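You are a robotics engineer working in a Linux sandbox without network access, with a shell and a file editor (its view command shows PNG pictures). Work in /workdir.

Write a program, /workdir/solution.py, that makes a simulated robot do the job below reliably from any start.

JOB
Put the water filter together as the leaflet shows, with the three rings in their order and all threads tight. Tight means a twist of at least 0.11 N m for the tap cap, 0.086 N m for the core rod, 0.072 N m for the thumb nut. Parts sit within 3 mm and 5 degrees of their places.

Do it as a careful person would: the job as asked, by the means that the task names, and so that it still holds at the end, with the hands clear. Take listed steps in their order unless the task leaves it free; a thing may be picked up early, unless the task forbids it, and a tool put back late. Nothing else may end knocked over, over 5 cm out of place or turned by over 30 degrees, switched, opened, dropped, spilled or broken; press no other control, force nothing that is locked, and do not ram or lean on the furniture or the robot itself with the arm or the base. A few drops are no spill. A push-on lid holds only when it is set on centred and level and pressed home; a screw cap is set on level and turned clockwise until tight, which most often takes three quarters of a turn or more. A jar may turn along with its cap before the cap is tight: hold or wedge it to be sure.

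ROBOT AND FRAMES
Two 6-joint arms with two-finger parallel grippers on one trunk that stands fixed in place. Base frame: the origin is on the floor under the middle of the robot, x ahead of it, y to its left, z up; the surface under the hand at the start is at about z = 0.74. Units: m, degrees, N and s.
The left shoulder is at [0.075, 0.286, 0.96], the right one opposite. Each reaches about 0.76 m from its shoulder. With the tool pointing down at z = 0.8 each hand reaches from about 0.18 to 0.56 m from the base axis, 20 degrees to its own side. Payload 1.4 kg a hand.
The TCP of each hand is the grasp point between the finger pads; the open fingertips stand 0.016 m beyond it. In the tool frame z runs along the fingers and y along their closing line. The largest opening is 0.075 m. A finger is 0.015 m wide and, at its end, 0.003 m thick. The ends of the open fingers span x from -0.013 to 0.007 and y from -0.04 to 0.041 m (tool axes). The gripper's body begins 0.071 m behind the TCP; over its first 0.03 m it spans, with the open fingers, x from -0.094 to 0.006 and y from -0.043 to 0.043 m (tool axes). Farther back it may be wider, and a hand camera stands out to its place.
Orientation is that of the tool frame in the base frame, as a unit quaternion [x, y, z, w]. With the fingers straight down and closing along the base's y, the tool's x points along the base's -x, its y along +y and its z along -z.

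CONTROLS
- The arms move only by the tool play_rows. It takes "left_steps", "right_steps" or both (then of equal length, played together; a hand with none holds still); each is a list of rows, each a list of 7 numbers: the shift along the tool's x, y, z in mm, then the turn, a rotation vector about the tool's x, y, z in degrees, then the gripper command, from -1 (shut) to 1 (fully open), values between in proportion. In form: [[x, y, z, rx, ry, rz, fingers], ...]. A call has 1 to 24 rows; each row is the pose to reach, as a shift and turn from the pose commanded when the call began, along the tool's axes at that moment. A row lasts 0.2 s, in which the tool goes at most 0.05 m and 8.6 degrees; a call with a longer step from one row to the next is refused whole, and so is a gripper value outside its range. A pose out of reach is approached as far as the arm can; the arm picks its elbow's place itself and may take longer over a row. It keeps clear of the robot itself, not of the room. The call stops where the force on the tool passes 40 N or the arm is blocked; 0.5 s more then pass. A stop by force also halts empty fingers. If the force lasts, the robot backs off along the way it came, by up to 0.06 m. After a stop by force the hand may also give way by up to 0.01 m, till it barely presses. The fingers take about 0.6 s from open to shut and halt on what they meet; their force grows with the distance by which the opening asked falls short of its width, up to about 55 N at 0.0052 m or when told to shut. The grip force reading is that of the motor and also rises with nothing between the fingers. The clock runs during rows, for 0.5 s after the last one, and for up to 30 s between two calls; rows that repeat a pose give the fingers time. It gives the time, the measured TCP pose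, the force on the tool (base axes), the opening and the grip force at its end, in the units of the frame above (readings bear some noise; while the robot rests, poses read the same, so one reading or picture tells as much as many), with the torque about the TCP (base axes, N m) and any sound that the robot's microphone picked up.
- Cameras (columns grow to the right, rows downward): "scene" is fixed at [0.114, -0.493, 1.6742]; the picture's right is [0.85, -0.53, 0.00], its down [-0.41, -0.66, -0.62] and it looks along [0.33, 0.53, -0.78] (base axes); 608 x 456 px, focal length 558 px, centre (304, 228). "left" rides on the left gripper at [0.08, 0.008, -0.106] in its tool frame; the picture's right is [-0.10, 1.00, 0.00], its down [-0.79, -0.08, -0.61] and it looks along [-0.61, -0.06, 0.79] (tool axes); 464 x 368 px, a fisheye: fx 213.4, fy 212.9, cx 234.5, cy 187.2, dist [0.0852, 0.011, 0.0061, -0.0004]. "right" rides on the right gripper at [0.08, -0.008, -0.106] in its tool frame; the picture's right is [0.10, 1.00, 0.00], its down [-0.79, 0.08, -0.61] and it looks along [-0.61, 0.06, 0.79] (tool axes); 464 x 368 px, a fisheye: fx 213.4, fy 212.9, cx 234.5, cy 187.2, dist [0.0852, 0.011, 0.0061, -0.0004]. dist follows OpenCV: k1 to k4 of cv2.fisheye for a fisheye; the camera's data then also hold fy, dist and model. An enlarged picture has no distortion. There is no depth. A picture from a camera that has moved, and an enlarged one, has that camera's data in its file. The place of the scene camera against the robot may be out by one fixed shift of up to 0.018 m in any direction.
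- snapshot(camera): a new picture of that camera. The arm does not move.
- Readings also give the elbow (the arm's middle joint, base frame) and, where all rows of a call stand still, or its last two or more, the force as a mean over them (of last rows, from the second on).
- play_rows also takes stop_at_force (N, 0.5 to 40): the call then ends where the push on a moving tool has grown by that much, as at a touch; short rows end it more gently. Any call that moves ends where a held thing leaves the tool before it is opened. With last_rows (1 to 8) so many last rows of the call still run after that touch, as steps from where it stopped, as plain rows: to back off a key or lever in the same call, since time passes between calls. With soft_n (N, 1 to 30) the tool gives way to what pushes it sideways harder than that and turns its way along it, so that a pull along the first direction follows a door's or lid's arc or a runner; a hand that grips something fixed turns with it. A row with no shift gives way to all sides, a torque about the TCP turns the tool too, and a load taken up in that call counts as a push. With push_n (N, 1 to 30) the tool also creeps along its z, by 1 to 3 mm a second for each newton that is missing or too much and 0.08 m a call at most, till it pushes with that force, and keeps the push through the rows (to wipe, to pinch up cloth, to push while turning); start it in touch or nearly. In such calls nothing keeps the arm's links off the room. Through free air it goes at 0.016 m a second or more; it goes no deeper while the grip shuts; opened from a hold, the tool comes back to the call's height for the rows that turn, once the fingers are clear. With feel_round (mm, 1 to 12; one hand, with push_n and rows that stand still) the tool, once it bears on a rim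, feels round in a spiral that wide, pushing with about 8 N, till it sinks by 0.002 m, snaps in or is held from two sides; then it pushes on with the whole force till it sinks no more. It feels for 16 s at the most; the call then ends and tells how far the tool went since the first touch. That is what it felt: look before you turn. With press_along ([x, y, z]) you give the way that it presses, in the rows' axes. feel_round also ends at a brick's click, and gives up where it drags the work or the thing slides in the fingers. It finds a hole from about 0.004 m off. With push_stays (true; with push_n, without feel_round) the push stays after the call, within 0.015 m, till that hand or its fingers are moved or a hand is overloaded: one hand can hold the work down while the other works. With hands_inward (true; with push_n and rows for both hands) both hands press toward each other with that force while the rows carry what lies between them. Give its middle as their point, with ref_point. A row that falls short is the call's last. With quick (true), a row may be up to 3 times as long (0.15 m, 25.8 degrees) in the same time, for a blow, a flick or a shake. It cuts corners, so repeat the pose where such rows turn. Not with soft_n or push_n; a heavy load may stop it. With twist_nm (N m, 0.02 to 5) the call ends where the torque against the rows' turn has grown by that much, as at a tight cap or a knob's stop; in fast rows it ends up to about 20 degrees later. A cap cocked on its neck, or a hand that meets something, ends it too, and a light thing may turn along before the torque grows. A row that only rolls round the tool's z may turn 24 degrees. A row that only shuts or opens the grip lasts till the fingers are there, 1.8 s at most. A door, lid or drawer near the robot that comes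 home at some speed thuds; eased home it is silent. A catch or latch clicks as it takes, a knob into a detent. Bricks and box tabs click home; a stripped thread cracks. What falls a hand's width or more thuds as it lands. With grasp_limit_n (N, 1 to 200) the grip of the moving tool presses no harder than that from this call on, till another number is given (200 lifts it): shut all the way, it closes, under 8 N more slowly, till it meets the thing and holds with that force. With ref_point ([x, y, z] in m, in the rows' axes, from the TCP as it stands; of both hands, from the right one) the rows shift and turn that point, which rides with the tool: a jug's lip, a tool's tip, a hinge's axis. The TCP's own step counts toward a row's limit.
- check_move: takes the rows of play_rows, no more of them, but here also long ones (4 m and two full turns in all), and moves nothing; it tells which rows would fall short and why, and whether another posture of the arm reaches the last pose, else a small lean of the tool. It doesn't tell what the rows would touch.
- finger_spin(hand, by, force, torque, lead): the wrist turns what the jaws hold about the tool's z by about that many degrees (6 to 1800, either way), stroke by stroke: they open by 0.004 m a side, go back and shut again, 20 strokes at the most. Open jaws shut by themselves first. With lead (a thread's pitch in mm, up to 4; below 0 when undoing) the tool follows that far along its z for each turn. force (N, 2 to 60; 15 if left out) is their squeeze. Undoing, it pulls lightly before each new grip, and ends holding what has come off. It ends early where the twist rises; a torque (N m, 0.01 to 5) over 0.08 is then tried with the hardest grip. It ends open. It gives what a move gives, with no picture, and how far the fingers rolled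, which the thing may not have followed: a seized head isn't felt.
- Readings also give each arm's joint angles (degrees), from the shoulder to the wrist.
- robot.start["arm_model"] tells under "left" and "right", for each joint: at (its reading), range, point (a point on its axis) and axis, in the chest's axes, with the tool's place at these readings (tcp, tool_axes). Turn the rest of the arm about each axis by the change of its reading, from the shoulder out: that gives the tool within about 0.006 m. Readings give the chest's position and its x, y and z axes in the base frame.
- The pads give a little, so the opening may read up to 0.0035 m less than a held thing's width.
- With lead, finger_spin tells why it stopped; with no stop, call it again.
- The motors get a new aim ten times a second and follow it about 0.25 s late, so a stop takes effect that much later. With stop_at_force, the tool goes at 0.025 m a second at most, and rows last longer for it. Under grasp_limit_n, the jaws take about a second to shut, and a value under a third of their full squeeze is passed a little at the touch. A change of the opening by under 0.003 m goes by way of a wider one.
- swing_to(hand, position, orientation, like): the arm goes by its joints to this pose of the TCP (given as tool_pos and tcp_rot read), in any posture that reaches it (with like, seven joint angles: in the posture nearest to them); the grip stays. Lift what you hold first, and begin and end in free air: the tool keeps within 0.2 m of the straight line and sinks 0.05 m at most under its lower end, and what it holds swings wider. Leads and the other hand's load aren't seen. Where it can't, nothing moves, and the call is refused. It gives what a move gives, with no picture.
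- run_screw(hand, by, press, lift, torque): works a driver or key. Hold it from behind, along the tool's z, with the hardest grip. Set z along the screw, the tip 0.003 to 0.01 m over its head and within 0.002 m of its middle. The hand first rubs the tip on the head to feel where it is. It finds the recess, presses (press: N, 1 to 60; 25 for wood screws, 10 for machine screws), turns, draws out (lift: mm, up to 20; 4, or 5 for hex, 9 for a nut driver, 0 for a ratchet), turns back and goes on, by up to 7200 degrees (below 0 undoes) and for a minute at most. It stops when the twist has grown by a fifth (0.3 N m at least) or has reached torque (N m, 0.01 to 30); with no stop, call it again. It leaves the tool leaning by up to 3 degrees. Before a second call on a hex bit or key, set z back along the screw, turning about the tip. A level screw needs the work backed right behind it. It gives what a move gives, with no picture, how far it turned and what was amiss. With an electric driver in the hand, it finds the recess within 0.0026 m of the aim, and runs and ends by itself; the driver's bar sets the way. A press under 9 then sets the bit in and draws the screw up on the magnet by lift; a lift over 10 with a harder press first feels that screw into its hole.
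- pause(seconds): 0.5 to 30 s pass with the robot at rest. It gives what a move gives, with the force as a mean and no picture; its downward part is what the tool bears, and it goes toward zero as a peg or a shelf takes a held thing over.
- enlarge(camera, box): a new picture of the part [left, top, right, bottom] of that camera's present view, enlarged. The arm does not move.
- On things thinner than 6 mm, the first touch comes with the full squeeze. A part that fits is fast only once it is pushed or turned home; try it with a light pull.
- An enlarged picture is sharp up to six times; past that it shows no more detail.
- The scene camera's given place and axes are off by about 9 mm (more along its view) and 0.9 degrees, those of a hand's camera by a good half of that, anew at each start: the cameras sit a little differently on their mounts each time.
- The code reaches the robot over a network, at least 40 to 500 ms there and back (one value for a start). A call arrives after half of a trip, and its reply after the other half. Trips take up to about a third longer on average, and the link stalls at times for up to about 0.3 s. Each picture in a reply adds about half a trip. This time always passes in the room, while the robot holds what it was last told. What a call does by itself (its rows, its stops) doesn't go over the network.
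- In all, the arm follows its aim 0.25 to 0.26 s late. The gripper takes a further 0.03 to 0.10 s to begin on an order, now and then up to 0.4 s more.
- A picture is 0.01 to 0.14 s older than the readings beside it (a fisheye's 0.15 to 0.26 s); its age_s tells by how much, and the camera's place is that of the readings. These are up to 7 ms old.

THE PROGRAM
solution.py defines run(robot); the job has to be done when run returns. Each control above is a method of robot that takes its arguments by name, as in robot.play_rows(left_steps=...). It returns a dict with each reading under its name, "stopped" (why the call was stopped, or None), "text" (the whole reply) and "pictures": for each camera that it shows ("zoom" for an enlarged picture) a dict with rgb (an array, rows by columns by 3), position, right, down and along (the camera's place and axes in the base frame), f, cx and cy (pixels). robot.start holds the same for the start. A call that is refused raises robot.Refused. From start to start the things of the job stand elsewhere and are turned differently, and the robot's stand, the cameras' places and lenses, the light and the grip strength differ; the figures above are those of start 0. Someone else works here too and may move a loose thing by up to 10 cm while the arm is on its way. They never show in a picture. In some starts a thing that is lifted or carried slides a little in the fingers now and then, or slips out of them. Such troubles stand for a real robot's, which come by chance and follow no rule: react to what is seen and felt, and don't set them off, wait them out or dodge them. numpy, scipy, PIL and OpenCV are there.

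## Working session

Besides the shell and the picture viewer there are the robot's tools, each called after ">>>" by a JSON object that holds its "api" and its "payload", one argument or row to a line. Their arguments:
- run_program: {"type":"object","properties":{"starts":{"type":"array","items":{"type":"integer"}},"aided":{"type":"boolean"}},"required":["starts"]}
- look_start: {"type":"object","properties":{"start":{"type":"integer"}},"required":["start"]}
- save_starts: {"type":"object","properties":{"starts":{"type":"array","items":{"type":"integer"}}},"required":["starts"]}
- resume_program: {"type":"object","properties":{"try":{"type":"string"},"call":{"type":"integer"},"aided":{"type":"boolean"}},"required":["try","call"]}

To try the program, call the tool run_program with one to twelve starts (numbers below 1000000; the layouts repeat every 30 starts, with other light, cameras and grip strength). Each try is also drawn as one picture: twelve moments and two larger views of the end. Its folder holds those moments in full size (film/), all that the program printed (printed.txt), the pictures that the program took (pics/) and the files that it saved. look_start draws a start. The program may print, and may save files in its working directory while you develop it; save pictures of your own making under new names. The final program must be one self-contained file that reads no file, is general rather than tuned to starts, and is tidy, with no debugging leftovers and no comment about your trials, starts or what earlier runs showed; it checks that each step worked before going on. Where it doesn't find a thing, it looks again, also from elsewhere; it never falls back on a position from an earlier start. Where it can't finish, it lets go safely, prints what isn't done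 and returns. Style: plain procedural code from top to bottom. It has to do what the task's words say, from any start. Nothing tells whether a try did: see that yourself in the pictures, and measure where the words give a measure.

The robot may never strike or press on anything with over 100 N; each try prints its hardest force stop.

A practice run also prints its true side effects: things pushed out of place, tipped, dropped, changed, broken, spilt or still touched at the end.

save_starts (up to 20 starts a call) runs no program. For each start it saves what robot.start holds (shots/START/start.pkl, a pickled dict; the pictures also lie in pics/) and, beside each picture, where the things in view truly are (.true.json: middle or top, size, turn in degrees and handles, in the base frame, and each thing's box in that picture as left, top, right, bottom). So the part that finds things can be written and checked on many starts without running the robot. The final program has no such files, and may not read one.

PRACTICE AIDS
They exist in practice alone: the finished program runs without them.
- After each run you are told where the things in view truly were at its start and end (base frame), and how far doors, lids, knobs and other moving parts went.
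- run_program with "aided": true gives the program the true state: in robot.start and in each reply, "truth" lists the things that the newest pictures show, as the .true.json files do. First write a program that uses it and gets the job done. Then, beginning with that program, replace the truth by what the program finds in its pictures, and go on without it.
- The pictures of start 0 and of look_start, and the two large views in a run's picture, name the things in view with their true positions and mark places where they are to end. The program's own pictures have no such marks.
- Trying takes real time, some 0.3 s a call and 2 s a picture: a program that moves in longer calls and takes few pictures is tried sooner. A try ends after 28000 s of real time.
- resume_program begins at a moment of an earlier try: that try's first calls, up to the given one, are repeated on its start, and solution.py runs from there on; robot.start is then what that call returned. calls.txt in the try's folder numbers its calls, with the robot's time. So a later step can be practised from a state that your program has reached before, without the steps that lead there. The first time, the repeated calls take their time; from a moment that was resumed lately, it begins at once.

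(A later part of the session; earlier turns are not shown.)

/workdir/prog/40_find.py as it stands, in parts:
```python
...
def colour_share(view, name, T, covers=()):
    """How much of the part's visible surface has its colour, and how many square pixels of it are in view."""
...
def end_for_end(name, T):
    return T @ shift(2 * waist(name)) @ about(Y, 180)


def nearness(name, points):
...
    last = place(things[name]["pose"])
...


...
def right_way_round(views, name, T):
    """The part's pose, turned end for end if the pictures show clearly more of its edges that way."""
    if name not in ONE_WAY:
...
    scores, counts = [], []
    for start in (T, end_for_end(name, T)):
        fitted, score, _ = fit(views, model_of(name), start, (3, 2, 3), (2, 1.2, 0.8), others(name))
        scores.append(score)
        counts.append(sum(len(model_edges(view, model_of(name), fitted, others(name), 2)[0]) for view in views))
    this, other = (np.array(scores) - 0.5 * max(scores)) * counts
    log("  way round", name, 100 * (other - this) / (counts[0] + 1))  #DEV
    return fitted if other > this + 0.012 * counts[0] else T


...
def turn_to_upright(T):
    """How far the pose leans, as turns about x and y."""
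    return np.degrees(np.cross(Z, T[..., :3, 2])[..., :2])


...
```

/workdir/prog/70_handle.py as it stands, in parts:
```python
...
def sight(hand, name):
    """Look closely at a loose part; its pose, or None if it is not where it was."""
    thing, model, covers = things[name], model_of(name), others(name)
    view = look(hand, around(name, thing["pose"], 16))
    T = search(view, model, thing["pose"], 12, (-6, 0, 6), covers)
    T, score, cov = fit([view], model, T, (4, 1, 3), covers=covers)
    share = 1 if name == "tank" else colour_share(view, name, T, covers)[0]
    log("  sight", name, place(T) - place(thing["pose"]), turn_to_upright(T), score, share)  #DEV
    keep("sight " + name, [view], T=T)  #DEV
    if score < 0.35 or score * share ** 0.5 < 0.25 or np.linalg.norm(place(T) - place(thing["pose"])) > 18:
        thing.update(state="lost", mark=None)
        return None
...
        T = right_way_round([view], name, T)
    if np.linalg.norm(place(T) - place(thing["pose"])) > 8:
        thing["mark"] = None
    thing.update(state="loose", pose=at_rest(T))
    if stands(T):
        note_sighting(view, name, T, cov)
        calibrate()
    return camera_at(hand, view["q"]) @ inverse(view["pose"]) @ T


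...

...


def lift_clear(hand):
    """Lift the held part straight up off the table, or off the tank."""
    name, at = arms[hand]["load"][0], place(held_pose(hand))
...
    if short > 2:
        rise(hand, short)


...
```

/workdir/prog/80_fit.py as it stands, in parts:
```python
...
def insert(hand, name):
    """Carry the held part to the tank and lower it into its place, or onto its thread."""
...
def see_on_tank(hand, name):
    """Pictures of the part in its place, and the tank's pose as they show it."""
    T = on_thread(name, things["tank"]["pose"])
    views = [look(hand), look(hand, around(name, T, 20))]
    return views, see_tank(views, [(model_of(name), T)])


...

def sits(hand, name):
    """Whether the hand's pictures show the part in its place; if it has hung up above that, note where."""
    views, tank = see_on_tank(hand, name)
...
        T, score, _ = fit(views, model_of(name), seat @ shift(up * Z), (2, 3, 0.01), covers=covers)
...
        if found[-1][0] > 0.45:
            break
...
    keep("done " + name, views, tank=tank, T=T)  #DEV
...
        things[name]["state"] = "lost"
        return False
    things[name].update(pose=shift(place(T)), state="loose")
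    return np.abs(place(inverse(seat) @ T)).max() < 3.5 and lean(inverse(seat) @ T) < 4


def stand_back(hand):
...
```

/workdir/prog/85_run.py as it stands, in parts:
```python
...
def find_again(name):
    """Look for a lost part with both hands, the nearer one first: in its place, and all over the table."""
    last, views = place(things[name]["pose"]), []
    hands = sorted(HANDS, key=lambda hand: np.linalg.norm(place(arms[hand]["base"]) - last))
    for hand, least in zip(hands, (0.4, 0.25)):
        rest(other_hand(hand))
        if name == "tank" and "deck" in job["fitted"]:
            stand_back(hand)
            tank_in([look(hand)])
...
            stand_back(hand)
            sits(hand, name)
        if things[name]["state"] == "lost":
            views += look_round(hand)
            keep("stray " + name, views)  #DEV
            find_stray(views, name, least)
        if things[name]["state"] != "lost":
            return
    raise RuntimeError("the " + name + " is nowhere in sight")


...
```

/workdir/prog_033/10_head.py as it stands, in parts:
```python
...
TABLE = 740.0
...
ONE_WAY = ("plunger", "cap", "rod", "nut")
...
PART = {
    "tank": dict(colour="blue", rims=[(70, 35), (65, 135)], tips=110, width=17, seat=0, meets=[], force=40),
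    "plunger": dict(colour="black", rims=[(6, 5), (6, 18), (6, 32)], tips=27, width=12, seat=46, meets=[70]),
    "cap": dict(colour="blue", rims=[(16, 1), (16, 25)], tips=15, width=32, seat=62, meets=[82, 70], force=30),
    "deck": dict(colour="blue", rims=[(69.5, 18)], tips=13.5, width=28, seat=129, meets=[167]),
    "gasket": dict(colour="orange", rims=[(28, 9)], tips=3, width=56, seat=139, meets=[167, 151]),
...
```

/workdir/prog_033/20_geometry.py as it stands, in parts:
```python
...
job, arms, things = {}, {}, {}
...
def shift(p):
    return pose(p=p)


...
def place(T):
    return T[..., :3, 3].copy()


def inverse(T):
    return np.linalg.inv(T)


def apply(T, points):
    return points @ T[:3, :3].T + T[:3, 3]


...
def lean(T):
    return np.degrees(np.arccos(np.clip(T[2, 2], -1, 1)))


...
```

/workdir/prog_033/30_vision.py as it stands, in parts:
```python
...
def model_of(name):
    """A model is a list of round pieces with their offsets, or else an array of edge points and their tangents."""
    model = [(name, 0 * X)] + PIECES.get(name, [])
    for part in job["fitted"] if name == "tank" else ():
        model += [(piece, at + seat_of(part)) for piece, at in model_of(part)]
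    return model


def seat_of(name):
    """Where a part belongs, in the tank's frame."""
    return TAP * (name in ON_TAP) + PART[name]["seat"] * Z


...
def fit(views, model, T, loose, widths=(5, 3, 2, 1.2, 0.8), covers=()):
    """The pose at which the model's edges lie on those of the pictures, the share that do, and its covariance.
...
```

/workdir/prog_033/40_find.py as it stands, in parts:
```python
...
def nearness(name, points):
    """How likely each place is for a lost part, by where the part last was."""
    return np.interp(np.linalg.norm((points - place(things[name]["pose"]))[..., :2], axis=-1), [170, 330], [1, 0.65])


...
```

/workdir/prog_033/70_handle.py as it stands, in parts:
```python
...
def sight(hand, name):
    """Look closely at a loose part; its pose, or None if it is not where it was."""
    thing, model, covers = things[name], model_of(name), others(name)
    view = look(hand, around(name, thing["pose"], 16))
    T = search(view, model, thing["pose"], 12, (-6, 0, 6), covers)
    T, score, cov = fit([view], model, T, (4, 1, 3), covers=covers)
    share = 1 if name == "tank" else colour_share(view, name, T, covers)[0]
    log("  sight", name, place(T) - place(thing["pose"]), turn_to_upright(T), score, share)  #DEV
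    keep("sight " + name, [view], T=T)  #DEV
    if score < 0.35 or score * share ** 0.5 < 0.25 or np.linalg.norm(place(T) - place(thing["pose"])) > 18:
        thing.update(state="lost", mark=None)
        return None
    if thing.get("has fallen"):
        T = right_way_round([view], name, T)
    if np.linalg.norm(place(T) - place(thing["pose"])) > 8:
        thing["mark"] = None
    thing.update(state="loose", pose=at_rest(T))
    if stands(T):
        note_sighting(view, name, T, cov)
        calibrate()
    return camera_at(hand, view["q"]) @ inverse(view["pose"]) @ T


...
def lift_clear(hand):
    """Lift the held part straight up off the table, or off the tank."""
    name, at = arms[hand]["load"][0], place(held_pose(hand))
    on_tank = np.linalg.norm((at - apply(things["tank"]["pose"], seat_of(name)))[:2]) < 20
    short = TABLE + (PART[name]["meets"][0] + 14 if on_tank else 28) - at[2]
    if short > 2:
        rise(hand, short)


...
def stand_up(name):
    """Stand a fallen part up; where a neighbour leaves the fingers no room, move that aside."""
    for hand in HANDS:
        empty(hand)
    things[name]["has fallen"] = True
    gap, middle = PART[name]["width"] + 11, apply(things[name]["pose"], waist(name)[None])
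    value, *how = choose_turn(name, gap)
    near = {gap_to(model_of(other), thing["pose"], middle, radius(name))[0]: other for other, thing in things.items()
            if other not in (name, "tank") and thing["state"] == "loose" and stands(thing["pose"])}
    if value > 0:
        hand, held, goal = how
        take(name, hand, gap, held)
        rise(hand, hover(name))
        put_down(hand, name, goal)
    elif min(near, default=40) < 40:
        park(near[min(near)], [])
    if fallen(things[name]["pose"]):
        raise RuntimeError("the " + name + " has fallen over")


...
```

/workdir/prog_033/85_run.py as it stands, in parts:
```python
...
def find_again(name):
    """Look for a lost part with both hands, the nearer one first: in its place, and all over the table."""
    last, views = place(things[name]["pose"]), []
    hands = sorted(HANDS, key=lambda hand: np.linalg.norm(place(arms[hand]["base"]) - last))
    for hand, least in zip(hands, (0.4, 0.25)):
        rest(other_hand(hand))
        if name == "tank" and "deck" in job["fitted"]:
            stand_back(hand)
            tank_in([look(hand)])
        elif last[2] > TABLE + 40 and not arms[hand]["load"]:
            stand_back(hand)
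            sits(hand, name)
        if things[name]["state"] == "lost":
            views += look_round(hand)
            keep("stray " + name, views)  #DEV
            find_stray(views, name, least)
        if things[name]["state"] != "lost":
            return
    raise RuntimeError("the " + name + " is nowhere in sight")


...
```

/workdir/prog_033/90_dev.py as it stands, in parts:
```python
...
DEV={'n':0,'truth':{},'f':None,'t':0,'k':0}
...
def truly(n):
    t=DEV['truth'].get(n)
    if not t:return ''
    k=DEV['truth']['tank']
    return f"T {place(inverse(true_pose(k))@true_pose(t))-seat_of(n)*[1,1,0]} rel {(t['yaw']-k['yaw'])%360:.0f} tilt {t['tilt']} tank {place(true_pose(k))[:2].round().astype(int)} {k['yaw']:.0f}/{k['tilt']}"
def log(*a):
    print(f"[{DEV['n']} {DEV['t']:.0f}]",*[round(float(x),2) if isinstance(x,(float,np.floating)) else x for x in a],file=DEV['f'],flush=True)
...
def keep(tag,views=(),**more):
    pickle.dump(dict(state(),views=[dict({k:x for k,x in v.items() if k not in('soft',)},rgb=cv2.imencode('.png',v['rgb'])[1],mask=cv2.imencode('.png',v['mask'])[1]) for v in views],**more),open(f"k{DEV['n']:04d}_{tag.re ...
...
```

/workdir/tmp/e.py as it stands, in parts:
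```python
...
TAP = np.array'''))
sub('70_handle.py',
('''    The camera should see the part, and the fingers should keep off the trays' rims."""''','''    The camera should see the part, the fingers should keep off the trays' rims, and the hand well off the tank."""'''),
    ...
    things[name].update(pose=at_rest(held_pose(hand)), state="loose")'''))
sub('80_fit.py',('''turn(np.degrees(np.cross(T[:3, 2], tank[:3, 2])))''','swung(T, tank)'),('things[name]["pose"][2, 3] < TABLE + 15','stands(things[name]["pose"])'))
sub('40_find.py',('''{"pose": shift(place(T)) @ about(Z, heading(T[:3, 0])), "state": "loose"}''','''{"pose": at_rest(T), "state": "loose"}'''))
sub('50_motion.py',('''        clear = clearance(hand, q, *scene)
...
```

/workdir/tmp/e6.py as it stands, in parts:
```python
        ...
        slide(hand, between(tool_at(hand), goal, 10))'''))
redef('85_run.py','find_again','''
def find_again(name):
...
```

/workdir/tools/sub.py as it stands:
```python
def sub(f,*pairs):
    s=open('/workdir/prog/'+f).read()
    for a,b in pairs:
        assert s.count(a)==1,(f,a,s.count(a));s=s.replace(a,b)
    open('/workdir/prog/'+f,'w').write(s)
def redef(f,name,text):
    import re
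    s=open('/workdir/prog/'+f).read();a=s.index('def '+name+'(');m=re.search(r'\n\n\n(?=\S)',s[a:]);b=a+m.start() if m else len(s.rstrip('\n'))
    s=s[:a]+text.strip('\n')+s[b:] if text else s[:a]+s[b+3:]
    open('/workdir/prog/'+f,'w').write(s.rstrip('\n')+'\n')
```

```bash
cd /workdir && cp -r prog prog_033 && python - <<'E'
import sys;sys.path.insert(0,'tools')
from sub import *
redef('80_fit.py','sits','''
def sits(hand, name):
    """Whether the hand's pictures show the part in its place; if it has hung up above that, note where."""
    views, tank = see_on_tank(hand, name)
    covers, seat, found = [(model_of("tank"), tank)], tank @ shift(seat_of(name)), []
    for up in range(0, PART[name]["meets"][-1] - PART[name]["seat"] + 6, 5):
        T, score, _ = fit(views, model_of(name), seat @ shift(up * Z), (2, 3, 0.01), covers=covers)
        found.append((score * colour_share(views[0], name, T, covers)[0] ** 0.5, T))
        if found[-1][0] > 0.45:
            break
    score, T = max(found, key=lambda pair: pair[0])
    log("  sits", name, place(inverse(seat) @ T), turn_to_upright(T), score, len(found), truly(name))  #DEV
    keep("done " + name, views, tank=tank, T=T)  #DEV
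    if score < 0.38:
        things[name]["state"] = "lost"
        return False
    things[name].update(pose=shift(place(T)), state="loose")
    return np.abs(place(inverse(seat) @ T)).max() < 3.5 and lean(inverse(seat) @ T) < 4
''')
sub('70_handle.py',('''    if thing.get("has fallen"):
        T = right_way_round''','''    if name != "rod":
        T = right_way_round'''),('''    things[name]["has fallen"] = True
''',''),
('''    on_tank = np.linalg.norm((at - apply(things["tank"]["pose"], seat_of(name)))[:2]) < 20
    short = TABLE + (PART[name]["meets"][0] + 14 if on_tank else 28) - at[2]
''','''    short = TABLE + (PART[name]["meets"][0] + 14 if from_seat(name, at) < 20 else 28) - at[2]
'''),
('''def lift_clear(hand):''','''def from_seat(name, point):
    """How far the point lies beside the part's place on the tank."""
    return np.linalg.norm((point - apply(things["tank"]["pose"], seat_of(name)))[:2])


def lift_clear(hand):'''))
sub('85_run.py',('elif last[2] > TABLE + 40 and not arms[hand]["load"]:','elif last[2] > TABLE + 40 and from_seat(name, last) < 60 and not arms[hand]["load"]:'))
sub('40_find.py',('''    if name not in ONE_WAY:
        return T
''','''    if name not in ONE_WAY:
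        return end_for_end(name, T) if lean(T) > 135 else T
'''),
('''    """How likely each place is for a lost part, by where the part last was."""
    return np.interp(np.linalg.norm((points - place(things[name]["pose"]))[..., :2], axis=-1), [170, 330], [1, 0.65])
''','''    """How likely each place is for a lost part, by where the part last was, if it has been seen."""
    last = place(things[name]["pose"])
    return np.interp(np.linalg.norm((points - last)[..., :2], axis=-1) * last.any(), [170, 330], [1, 0.65])
'''))
E
cat prog/50_motion.py; sed -n 110,170p prog/20_geometry.py
```

```text
# ---------------------------------------------------------------- keeping clear

def hand_balls(gap):
    """Balls (x, y, z, radius) in the tool frame that fill the fingers, the gripper's body and its camera."""
    balls = []
    for z in (14, 8, 1, -8, -18, -30, -43, -58):
        r, back = np.interp(-z, [-16, 17, 60], [1.5, 4, 13]), np.interp(-z, [-16, 62], [-8, -94])
        for x in np.linspace(7 - r, back + r, int((7 - back) / (2 * r + 3)) + 1):
            balls += [(x, side * (gap / 2 + r), z, r) for side in (-1, 1)]
    balls += [(x, y, -86, 18) for x in (-10, -44, -78) for y in (-28, 0, 28)]
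    balls += [(-44, 0, -120, 36), (-44, 0, -175, 68), (20, 0, -114, 9), (40, 0, -114, 9), (60, 0, -114, 9)]
    return np.array(balls + [(88, 0, -116, 20)])


def part_balls(name, T):
    """Small balls over the outside of a part."""
    model = model_of(name)
    points = corners(model, 16)
    walls = [points * [1, 1, 0] + z * Z for z in np.arange(15, points[:, 2].max(), 15)]
    outer = np.hypot(points[:, 0], points[:, 1]) > radius(name) - 0.1
    points = np.unique(np.vstack([points] + [wall[outer] for wall in walls]).round(), axis=0)
    return np.c_[apply(T, points), np.ones(len(points))]


def gap_to(model, T, centres, radii):
    """For each ball, its distance from the model, taken as filled down to its underside; 40 at the most."""
    out = np.full(centres.shape[:-1], 40.0)
    radii = np.broadcast_to(radii, out.shape)
    middle, size = extent(model)
    near = np.linalg.norm(centres - apply(T, middle), axis=-1) - radii < size + 40
    points = apply(inverse(T), centres[near])
    for name, at in model:
        s, p = np.array(SECTION[name], float), points - at
        r, z = np.hypot(p[:, :1], p[:, 1:2]), p[:, 2:]
        side = np.abs(r - (s[1:, 0] + s[:-1, 0]) / 2) - np.abs(np.diff(s[:, 0])) / 2
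        above = np.maximum(z - np.maximum(s[1:, 1], s[:-1, 1]), -z)
        out[near] = np.minimum(out[near], np.hypot(np.maximum(side, 0), np.maximum(above, 0)).min(1) - radii[near])
    return out


def ball_centres(q, balls):
    """Where the hand's balls, and five more along the forearm, lie in the arm's own frame."""
    elbow, wrist, tool = links(q)
    centres = balls @ np.swapaxes(tool[..., :3, :3], -1, -2) + place(tool)[..., None, :]
    return np.concatenate([centres, np.linspace(place(elbow), place(wrist), 5, axis=-2)], -2)


def gap_to_body(hand, centres):
    platform = (centres + place(arms[hand]["base"]))[..., ::2] - PLATFORM
    post = np.stack([np.hypot(centres[..., 0], centres[..., 1]), centres[..., 2]], -1) - POST
    return np.linalg.norm(np.maximum([platform, post], 0), axis=-1).min(0)


def clearance(hand, q, gap, obstacles, other_tool, load=None):
    """For each set of joint angles, how far the hand, the forearm and the load stay from everything.

    The robot guards its body by its own readings, so the hand has to be clear of it by those as well."""
    balls = hand_balls(gap) if load is None else np.vstack([hand_balls(gap), part_balls(*load)])
    error, radii = arms[hand]["error"], np.r_[balls[:, 3], [40] * 5]
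    centres = ball_centres(q + error[6:12], balls[:, :3] + SAG)
    least = np.minimum(gap_to_body(hand, centres) - 2, gap_to_body(hand, ball_centres(q, balls[:, :3])) - 10) - radii
    centres = apply(arm_base(hand, error), centres)
    least = np.minimum(least, np.where(radii > 5, centres[..., 2] - radii - TABLE - 8, 40))
    least = np.minimum(least, np.linalg.norm(centres - apply(other_tool, -100 * Z), axis=-1) - radii - 130)
    for model, T in obstacles:
        least = np.minimum(least, gap_to(model, T, centres, radii))
    return least.min(-1)


# ---------------------------------------------------------------- moving

def other_hand(hand):
    return HANDS[hand == "left"]


def note_joints(hand, T):
    arm = arms[hand]
    arm["q"] = solve_arm(inverse(arm["base"]) @ T)
    arm["links"] = np.clip(arm.get("links", arm["q"]), arm["q"] - PLAY, arm["q"] + PLAY)


def read_pose(reply, hand):
    return pose(Rotation.from_quat(reply[hand + "_tcp_rot"]).as_matrix(), 1000 * np.array(reply[hand + "_tool_pos"]))


def note_reply(reply):
    job["reply"] = {k: v for k, v in reply.items() if k != "pictures"}
    for hand in HANDS:
        note_joints(hand, read_pose(reply, hand))
        arms[hand]["gap"] = 1000 * reply[hand + "_finger_gap"]


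def play(hand, aims, gaps=None, **options):
    """Send joint aims and finger openings as rows; False if the robot stopped short."""
    arm = arms[hand]
    gaps = np.broadcast_to(arm["opening"] if gaps is None else gaps, len(aims))
    for first in range(0, len(aims), 24):
        chunk, openings = np.clip(aims[first:first + 24], LOWEST - 1, HIGHEST + 1), gaps[first:first + 24]
        steps = inverse(links(arm["aim"])[2]) @ links(chunk)[2]
        rows = np.c_[place(steps), turn_of(steps), np.clip(2 * openings / WIDE_OPEN - 1, -1, 1)]
        reply = job["robot"].play_rows(**{hand + "_steps": rows.tolist()}, **options)
        note_reply(reply)
        arm["aim"], arm["opening"] = chunk[-1], openings[-1]
        for aim in chunk:
            arm["trail"] = np.clip(arm["trail"], aim - LAG, aim + LAG)
        if reply["stopped"] or "out of reach" in reply["text"] or "short" in reply["text"]:
            arm.update(aim=arm["q"], trail=arm["q"], adrift=True)
            return False
    return True


def follow(hand, aims, gaps=None):
    ran, load = play(hand, aims, gaps, quick=True), arms[hand]["load"]
    if load and not holds(hand, load[0]):
        raise RuntimeError("the fingers have lost the " + load[0])
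    if not ran:
        raise RuntimeError("the " + hand + " hand was stopped on its way")


def holds(hand, name):
    return max(PART[name]["width"] - 4.5, 0.3) < arms[hand]["gap"] < PART[name]["width"] + 0.5


def paced(way, mm, degrees, ease=0):
    """Joint angles along the way, so far apart at the most, the first and last few of them closer."""
    fine = np.vstack([np.linspace(a, b, 30) for a, b in zip(way, way[1:])])
    T = links(fine)[2]
    steps = inverse(T[:-1]) @ T[1:]
    size = np.maximum(np.linalg.norm(place(steps), axis=1) / mm, np.linalg.norm(turn_of(steps), axis=1) / degrees)
    gone = np.r_[0, np.cumsum(np.maximum(size, np.abs(np.diff(fine, axis=0)).max(1) / 1.5 / degrees) + 1e-9)]
    speed = np.convolve(np.ones(int(gone[-1]) + 1), np.ones(ease + 1))
    return np.array([np.interp(np.cumsum(speed) / speed.sum() * gone[-1], gone, joint) for joint in fine.T]).T


def raised(hand, q, level):
    """Joint angles with the tool lifted to that level, and drawn in or leant as far as the reach demands."""
    T = tool_at(hand, q)
    inward = unit((place(arms[hand]["base"]) - place(T)) * [1, 1, 0])
    options = joints_for(hand, shift(max(level - T[2, 3], 0) * Z + np.outer(np.arange(0, 300, 15), inward)) @ T)
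    return np.clip(options[np.argmax(options[:, 2] > np.clip(q[2], 33, 40) - 1)], LOWEST + 1, HIGHEST - 1)


def detours(hand, q, scene):
    """Joint angles above and beside these, to which the arm has a free way; those with the most room first."""
    moves = np.array([[swing, -lift, bend, (lift - bend) / 2, 0, 0]
                      for lift in (15, 30, 45) for swing in (0, -14, 14, -28, 28) for bend in (0, 20)])
    ways = np.clip(q + np.linspace(0, moves, 16), LOWEST, HIGHEST)
    clear = clearance(hand, ways, *scene)
    return ways[-1, np.argsort(-4 * clear[1:].min(0) - clear[-1], kind="stable")]


def ways_between(hand, start, goal, scene):
    """Ways as lists of joint angles: the straight one, then ever higher ones, then detours."""
    yield [start, goal]
    up, down = [start], [goal]
    for level in TABLE + np.arange(100, 440, 55):
        up, down = up + [raised(hand, start, level)], [raised(hand, goal, level)] + down
        yield from (up + [goal], [start] + down, up + down)
    outs = [up] + [[start, q, raised(hand, q, level)] for q in detours(hand, start, scene)[:3]]
    ins = [down] + [[raised(hand, q, level), q, goal] for q in detours(hand, goal, scene)[:3]]
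    yield from (first + last for first in outs for last in ins)


def find_way(hand, goal, gap):
    """Joint angles to go through, so that the hand and its load pass over everything."""
    start, scene = arms[hand]["q"], (gap, others(), tool_at(other_hand(hand)), arms[hand]["load"])
    ends, best = clearance(hand, np.array([start, goal]), *scene), (-np.inf,)
    for way in ways_between(hand, start, goal, scene):
        q = paced(way, 12, 5)
        tips = place(tool_at(hand, np.vstack([start, q])))
        near_ends = [end - 2 + 0.15 * np.linalg.norm(tips[1:] - tips[k], axis=1) for end, k in zip(ends, (0, -1))]
        dip = min(tips[0, 2], tips[-1, 2], TABLE + 120) - tips[1:, 2]
        clear = np.minimum(clearance(hand, q, *scene), 35 - 2 * dip)
        spare = (clear - np.minimum(np.minimum(*near_ends), 28)).min()
        if spare >= 0:
            return way[1:]
        if clear.min() > min(*ends, 7) - 4 and spare > best[0]:
            best = spare, way
    log("   tight way", best[0], ends)  #DEV
    if len(best) == 1:
        raise RuntimeError("the hand has no clear way")
    return best[1][1:]


def travel(hand, T, gap=None):
    """Go to a tool pose through free air."""
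    arm = arms[hand]
    gap = arm["opening"] if gap is None else gap
    if gap < arm["opening"] - 3:
        follow(hand, [arm["aim"]], gap)
    goal = np.clip(joints_for(hand, T), LOWEST, HIGHEST)
    way = [arm["aim"]] + find_way(hand, goal, max(gap, arm["gap"]))
    aims = paced(way, *((45, 10) if arm["load"] else (65, 15)), ease=2)
    follow(hand, [*aims, goal], gap)
    arm["droop"] = 0
    renew_aim(hand)


def renew_aim(hand):
    """After a stop the robot's aim is not known exactly; give it anew."""
    arm = arms[hand]
    if arm.pop("adrift", False):
        aim = arm["base"] @ links(arm["aim"])[2]
        note_reply(job["robot"].swing_to(hand=hand, position=(place(aim) / 1000).tolist(),
                                         orientation=Rotation.from_matrix(aim[:3, :3]).as_quat().tolist(),
                                         like=job["reply"][hand + "_joint angles"]))


def between(start, end, mm=5.0, degrees=4.0):
    """Poses in even steps from start to end, with the fingertips on a straight line."""
    start, end = start @ shift(TIP), end @ shift(TIP)
    move, spin = place(end) - place(start), turn_of(inverse(start) @ end)
    count = int(max(np.linalg.norm(move) / mm, np.linalg.norm(spin) / degrees)) + 1
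    share = np.arange(1, count + 1)[:, None] / count
    return shift(share * move) @ start @ turn(share * spin) @ shift(-TIP)


def aims_for(hand, poses, press=0.0):
    """Aims that lead the soft joints through these poses, pressing down with so many newtons."""
    arm = arms[hand]
    path = joints_for(hand, np.array(poses))
    lead = [(arm["aim"] - arm["trail"]) / LAG]
    for step in np.diff([arm["links"], *path], axis=0):
        lead.append(np.clip(0.7 * lead[-1] + step / 0.1, -1, 1))
    heights = (tool_at(hand, path[:, None] + np.eye(7, 6)) @ shift(TIP))[..., 2, 3]
    push = np.reshape(press, (-1, 1)) * (heights[:, 6:] - heights[:, :6]) / STIFFNESS
    return path + arm["droop"] + (LAG + PLAY) * np.array(lead[1:]) + push


def slide(hand, poses, press=0.0):
    follow(hand, aims_for(hand, poses, press))


def creep(hand, goal, tolerance, tries=4):
    """Bring the tool to a pose near by, in free air, until the readings show it there."""
    arm = arms[hand]
    for left in range(tries, -1, -1):
        arm["droop"] = np.clip(0.4 * arm["droop"] + 0.6 * (arm["trail"] - arm["q"]), -0.7, 0.7)
        miss = apply(tool_at(hand), TIP) - apply(goal, TIP)
        trace = [*trace, miss] if left < tries else [miss]  #DEV
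        if left == 0 or np.linalg.norm(miss * [1, 1, 0.5]) < tolerance:
            log("     creep", *trace)  #DEV
            return
        if np.linalg.norm(miss[:2]) > 40:
            raise RuntimeError("the hand is far from where it should be")
        slide(hand, between(tool_at(hand), goal, 10))


# ---------------------------------------------------------------- looking

def look(hand, points=None, box=None):
    """A picture from this hand at rest: the whole, or enlarged around these points or to this box."""
    arm = arms[hand]
    size = np.array(arm["lens"]["mask"].shape[::-1])
    if points is not None:
        uv = np.clip(project(dict(arm["lens"], pose=camera_at(hand)), points), 0, size)
        half = np.clip(np.ptp(uv, axis=0).max() / 2, 35, 130)
        middle = np.clip((uv.min(0) + uv.max(0)) / 2, half, size - half)
        box = np.r_[middle - half, middle + half]
    for _ in range(3):
        if box is None:
            view = as_view(job["robot"].snapshot(camera=hand)["pictures"][hand])
        else:
            view = as_view(job["robot"].enlarge(camera=hand, box=[int(edge) for edge in box])["pictures"]["zoom"])
        before = tool_at(hand, arm["q"])
        note_joints(hand, view["pose"] @ inverse(arm["given mount"]))
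        if np.linalg.norm(place(tool_at(hand, arm["q"])) - place(before)) < 0.8:
            break
        log("     still moving", place(tool_at(hand, arm["q"])) - place(before))  #DEV
    view.update(hand=hand, q=arm["links"], pose=camera_at(hand), rgb=cv2.transform(view["rgb"], arm["balance"]))
    view["mask"] = hand_mask(view, arm["gap"])
    return view


def around(name, T, margin):
    """Points that enclose a part with some room to spare."""
    points = corners(model_of(name))
    return apply(T, points + margin * unit(points - points.mean(0)))


def find_fingers(hand):
    """Find where the camera truly sits on the hand, from a picture of the open fingers."""
    arm = arms[hand]
    points, tangents = [], []
    for side in (-1, 1):
        line = (FINGER + arm["gap"] / 2 * Y) * [1, side, 1]
        for a, b, count in zip(line[1:], line[2:], (20, 2, 8, 30)):
            points.append(np.linspace(a, b, count + 2)[1:-1])
            tangents.append(np.tile(unit(b - a), (count, 1)))
    model = np.array([np.vstack(points), np.vstack(tangents)])
    view = look(hand, apply(tool_at(hand), model[0] * [1, 1.3, 1]))
    view.update(pose=arm["given mount"], mask=0 * view["mask"])
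    T = search(view, model, np.eye(4), 16, np.arange(-28, 29, 4))
    T, score, _ = fit([view], model, T, (10, 0.01, 0.01), (3, 2, 1.5))
    log("  fingers", hand, place(T), round(score, 2))  #DEV
    if score > 0.5:
        arm["mount"] = inverse(T) @ arm["given mount"]
    return score > 0.5


def balance_colours(hand):
    """Take the colour cast out of this hand's pictures, so that its own fingers look neutral, and lighten dark ones."""
    view = look(hand)
    own = cv2.erode(view["mask"], np.ones((15, 15)))[:260] > 0
    colour = view["rgb"][:260][own].mean(0)
    gain = np.clip(100 / view["rgb"].mean(), 1, 1.5)
    arms[hand]["balance"] = np.diag(gain * colour.mean() / colour) @ arms[hand]["balance"]

def swung(start, end):
    """The least turn that makes the axis of one pose parallel to that of another."""
    return about(unit(np.cross(start[:3, 2], end[:3, 2])), lean(inverse(start) @ end))


def links(q):
    """Poses of the elbow, the wrist and the tool in the arm's own frame."""
    q = np.moveaxis(q, -1, 0)
    elbow = about(Z, q[0]) @ shift(20 * X) @ about(Y, q[1]) @ shift(264 * Z)
    wrist = elbow @ about(Y, q[2] - 90) @ shift([245, 0, 60])
    hand = wrist @ about(Y, q[3]) @ shift(74 * X) @ about(Z, q[4]) @ about(X, q[5])
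    return elbow, wrist, hand @ shift([166.3, 0, -44]) @ about(Y, 90)


def solve_arm(T, straightest=0):
    """Joint angles for a tool pose in the arm's own frame; out of reach the elbow is at its straightest angle."""
    w = place(T @ shift([-44, 0, -166.3]))
    swing = heading(w)
    T = about(Z, -swing) @ T @ about(Y, -90)
    pitch = np.arctan2(-T[..., 2, 0], T[..., 0, 0])
    side = np.degrees(np.arcsin(np.clip(T[..., 1, 0], -1, 1)))
    rest = about(Z, -side) @ about(Y, -np.degrees(pitch)) @ T
    out, up = np.hypot(w[..., 0], w[..., 1]) - 20 - 74 * np.cos(pitch), w[..., 2] + 74 * np.sin(pitch)
    upper, fore = 264, np.hypot(245, 60)
    bend = np.arccos(np.clip((out ** 2 + up ** 2 - upper ** 2 - fore ** 2) / (2 * upper * fore), -1, 1))
    bend = np.maximum(bend, np.radians(straightest) - np.arctan2(60, 245))
    shoulder = np.degrees(np.arctan2(out, up) - np.arctan2(fore * np.sin(bend), upper + fore * np.cos(bend)))
    elbow = np.degrees(bend + np.arctan2(60, 245))
    roll = np.degrees(np.arctan2(rest[..., 2, 1], rest[..., 1, 1]))
    return np.stack([swing, shoulder, elbow, np.degrees(pitch) - shoulder - elbow + 90, side, roll], -1)


def joint_room(q):
    return np.minimum(q - LOWEST, HIGHEST - q).min(-1)


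def arm_base(hand, error):
    """An arm's error is the shift and turn of its base, six joint offsets and the turn of its camera."""
    return arms[hand]["base"] @ shift(error[..., :3]) @ turn(error[..., 3:6])


def tool_at(hand, q=None, error=None):
    """Where the tool truly is at these joint angles (by default the present ones)."""
    q = arms[hand]["links"] if q is None else q
    error = arms[hand]["error"] if error is None else error
    return arm_base(hand, error) @ links(q + error[..., 6:12])[2] @ shift(SAG)


def camera_at(hand, q=None, error=None):
    error = arms[hand]["error"] if error is None else error
    return tool_at(hand, q, error) @ shift(TIP) @ turn(error[..., 12:]) @ shift(-TIP) @ arms[hand]["mount"]


def joints_for(hand, T):
    error = arms[hand]["error"]
    return solve_arm(inverse(arm_base(hand, error)) @ T @ shift(-SAG), LOWEST[2] + error[8]) - error[6:12]
```

```bash
cd /workdir && cat tools/build.py exp/full.py; timeout 500 python tools/mock.py 3 exp/full.py 2>&1 | tail -5
```

```text
# build.py EXP.py [state.pkl ...] -> dev solution.py (state chosen by tool position) ; build.py final -> clean solution.py
import sys,glob,pickle,zlib,base64
src=''.join(open(f).read() for f in sorted(glob.glob('/workdir/prog/[0-8]*.py')))
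if sys.argv[1]=='final':
    src=''.join(l for l in src.splitlines(True) if not l.rstrip().endswith('#DEV'))
else:
    st='';ds=[]
    for f in sys.argv[2:]:
        d=pickle.load(open(f,'rb'));d.pop('views',None);ds.append(d);print(f,'resume at call',d['n'])
    if ds:st=base64.b64encode(zlib.compress(pickle.dumps(ds))).decode()
    src=src.replace('def run(robot):','def run_job(robot):')+open('/workdir/prog/90_dev.py').read()+f'STATE={st!r}\n'+open(sys.argv[1]).read()
compile(src,'s','exec');open('/workdir/solution.py','w').write(src);print(len(src.splitlines()),'lines')
def experiment(robot):
    run_job(robot)
                          ~~~~~~~~~~~^^^^^^^^^^^^^^^^^^^^^^^^^^^^^^^^^^^^^^^^^^^^^^^
  File "/workdir/prog/30_vision.py", line 125, in model_edges
    points, tangents = outline(model, apply(inverse(T), place(view["pose"])), spacing / view["f"][0])
                                                                                        ~~~~^^^^^
KeyError: 'f'
```

```bash
cd /workdir && cat tools/mock.py | cut -c1-220
```

```text
# smoke test of the motion code: ideal robot, vision stubbed.  mock.py LAYOUT [exp file]
import sys
from t_plan import *
import dev
class Refused(Exception):pass
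class R:
    Refused=Refused;t=0;n=0
    def __init__(s):
        s.T={h:arms[h]['base']@links(arms[h]['aim'])[2] for h in HANDS};s.g={h:75. for h in HANDS}
    def rep(s,st=None):
        r=dict(job['reply'],stopped=st,text='',time=s.t);s.n+=1
        for h in HANDS:
            r[h+'_tool_pos']=place(s.T[h])/1000;r[h+'_tcp_rot']=Rotation.from_matrix(s.T[h][:3,:3]).as_quat();r[h+'_finger_gap']=s.g[h]/1000
        for h in HANDS:r[h+'_ft_torque']=[0,0,.3 if job['turned']>THREAD.get(getattr(s,'cur',0),(0,0,1e9))[2] else .07]
        return r
    def play_rows(s,quick=False,twist_nm=None,**k):
        h='left' if 'left_steps' in k else 'right';rows=np.array(k[h+'_steps']);assert len(rows)<=24
        P=[np.eye(4)]+[pose(turn(r[3:6])[:3,:3],r[:3]) for r in rows];st=None;T0=s.T[h]
        for a,b in zip(P,P[1:]):
            d=inverse(a)@b;f=3 if quick else 1
            assert np.linalg.norm(place(d))<50*f and np.linalg.norm(turn_of(d))<8.6*f,(place(d),turn_of(d))
        for b in P[1:]:
            s.T[h]=T0@b;s.t+=.2
            if twist_nm and job['turned']+(heading(T0[:3,1])-heading(s.T[h][:3,1])+100)%360-100>THREAD[arms[h]['load'][0]][2]+20 and twist_nm<.3:st='twist';break
        s.t+=.9;g=(rows[-1,6]+1)*37.5
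        if g<1:
            if s.g[h]>PART[s.cur]['width']:s.t+=1
            g=PART[s.cur]['width']-1
        s.g[h]=g
        return s.rep(st)
    def swing_to(s,hand,position,orientation,like):
        s.T[hand]=pose(Rotation.from_quat(orientation).as_matrix(),1000*np.array(position));s.t+=1.5;return s.rep()
    def pause(s,seconds):s.t+=seconds;return s.rep()
layout(int(sys.argv[1]));job['turned']=0;job['misses']=[]
for a in arms.values():a.update(droop=0)
r=job['robot']=R();V=len(sys.argv)>3
dev.log=lambda *a:print(f'[{r.n} {r.t:.0f}]',*a) if V or a[0] in('DONE','TROUBLE','   tight way') else 0
dev.keep=lambda *a,**k:0;dev.truly=lambda n:''
def look(hand,*a,**k):r.t+=.6;r.n+=1;return dict(hand=hand,q=arms[hand]['links'],pose=camera_at(hand))
dev.look=look;dev.search_table=dev.search=lambda v,m,T,*a,**k:T;dev.fit=lambda v,m,T,*a,**k:(T,.8,np.eye(6));dev.colour_share=lambda *a:(1,1000)
dev.note_sighting=dev.calibrate=dev.survey=dev.set_up=lambda *a:0;dev.LAG=LAG*1e-3;dev.PLAY=PLAY*0;dev.STIFFNESS=STIFFNESS*1e3
sh=dev.shut
def shut(h,n,*a):r.cur=n;return sh(h,n,*a)
dev.stays_on=lambda h,n,f=dev.stays_on:(lambda t:(f(h,n),job.update(turned=t),dev.rise(h,-8),True)[-1])(job["turned"]);[a.update(rounds=0) for a in arms.values()]
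dev.shut=shut;dev.cocking=lambda *a:0;dev.run_job=dev.run;dev.DEV={'truth':{}}
if len(sys.argv)>2:exec(open(sys.argv[2]).read(),dev.__dict__);dev.experiment(r)
else:dev.run(r)
```

```bash
cd /workdir && sed -i 's/^sh=dev.shut$/dev.right_way_round=lambda v,n,T:T\nsh=dev.shut/' tools/mock.py && timeout 500 python tools/mock.py 3 exp/full.py 2>&1 | tail -4; python tools/build.py exp/full.py
```

```text
[391 618] DONE plate 
[508 831] DONE nut 
[530 866] DONE upper tank 
[550 894] DONE lid 
2142 lines
```

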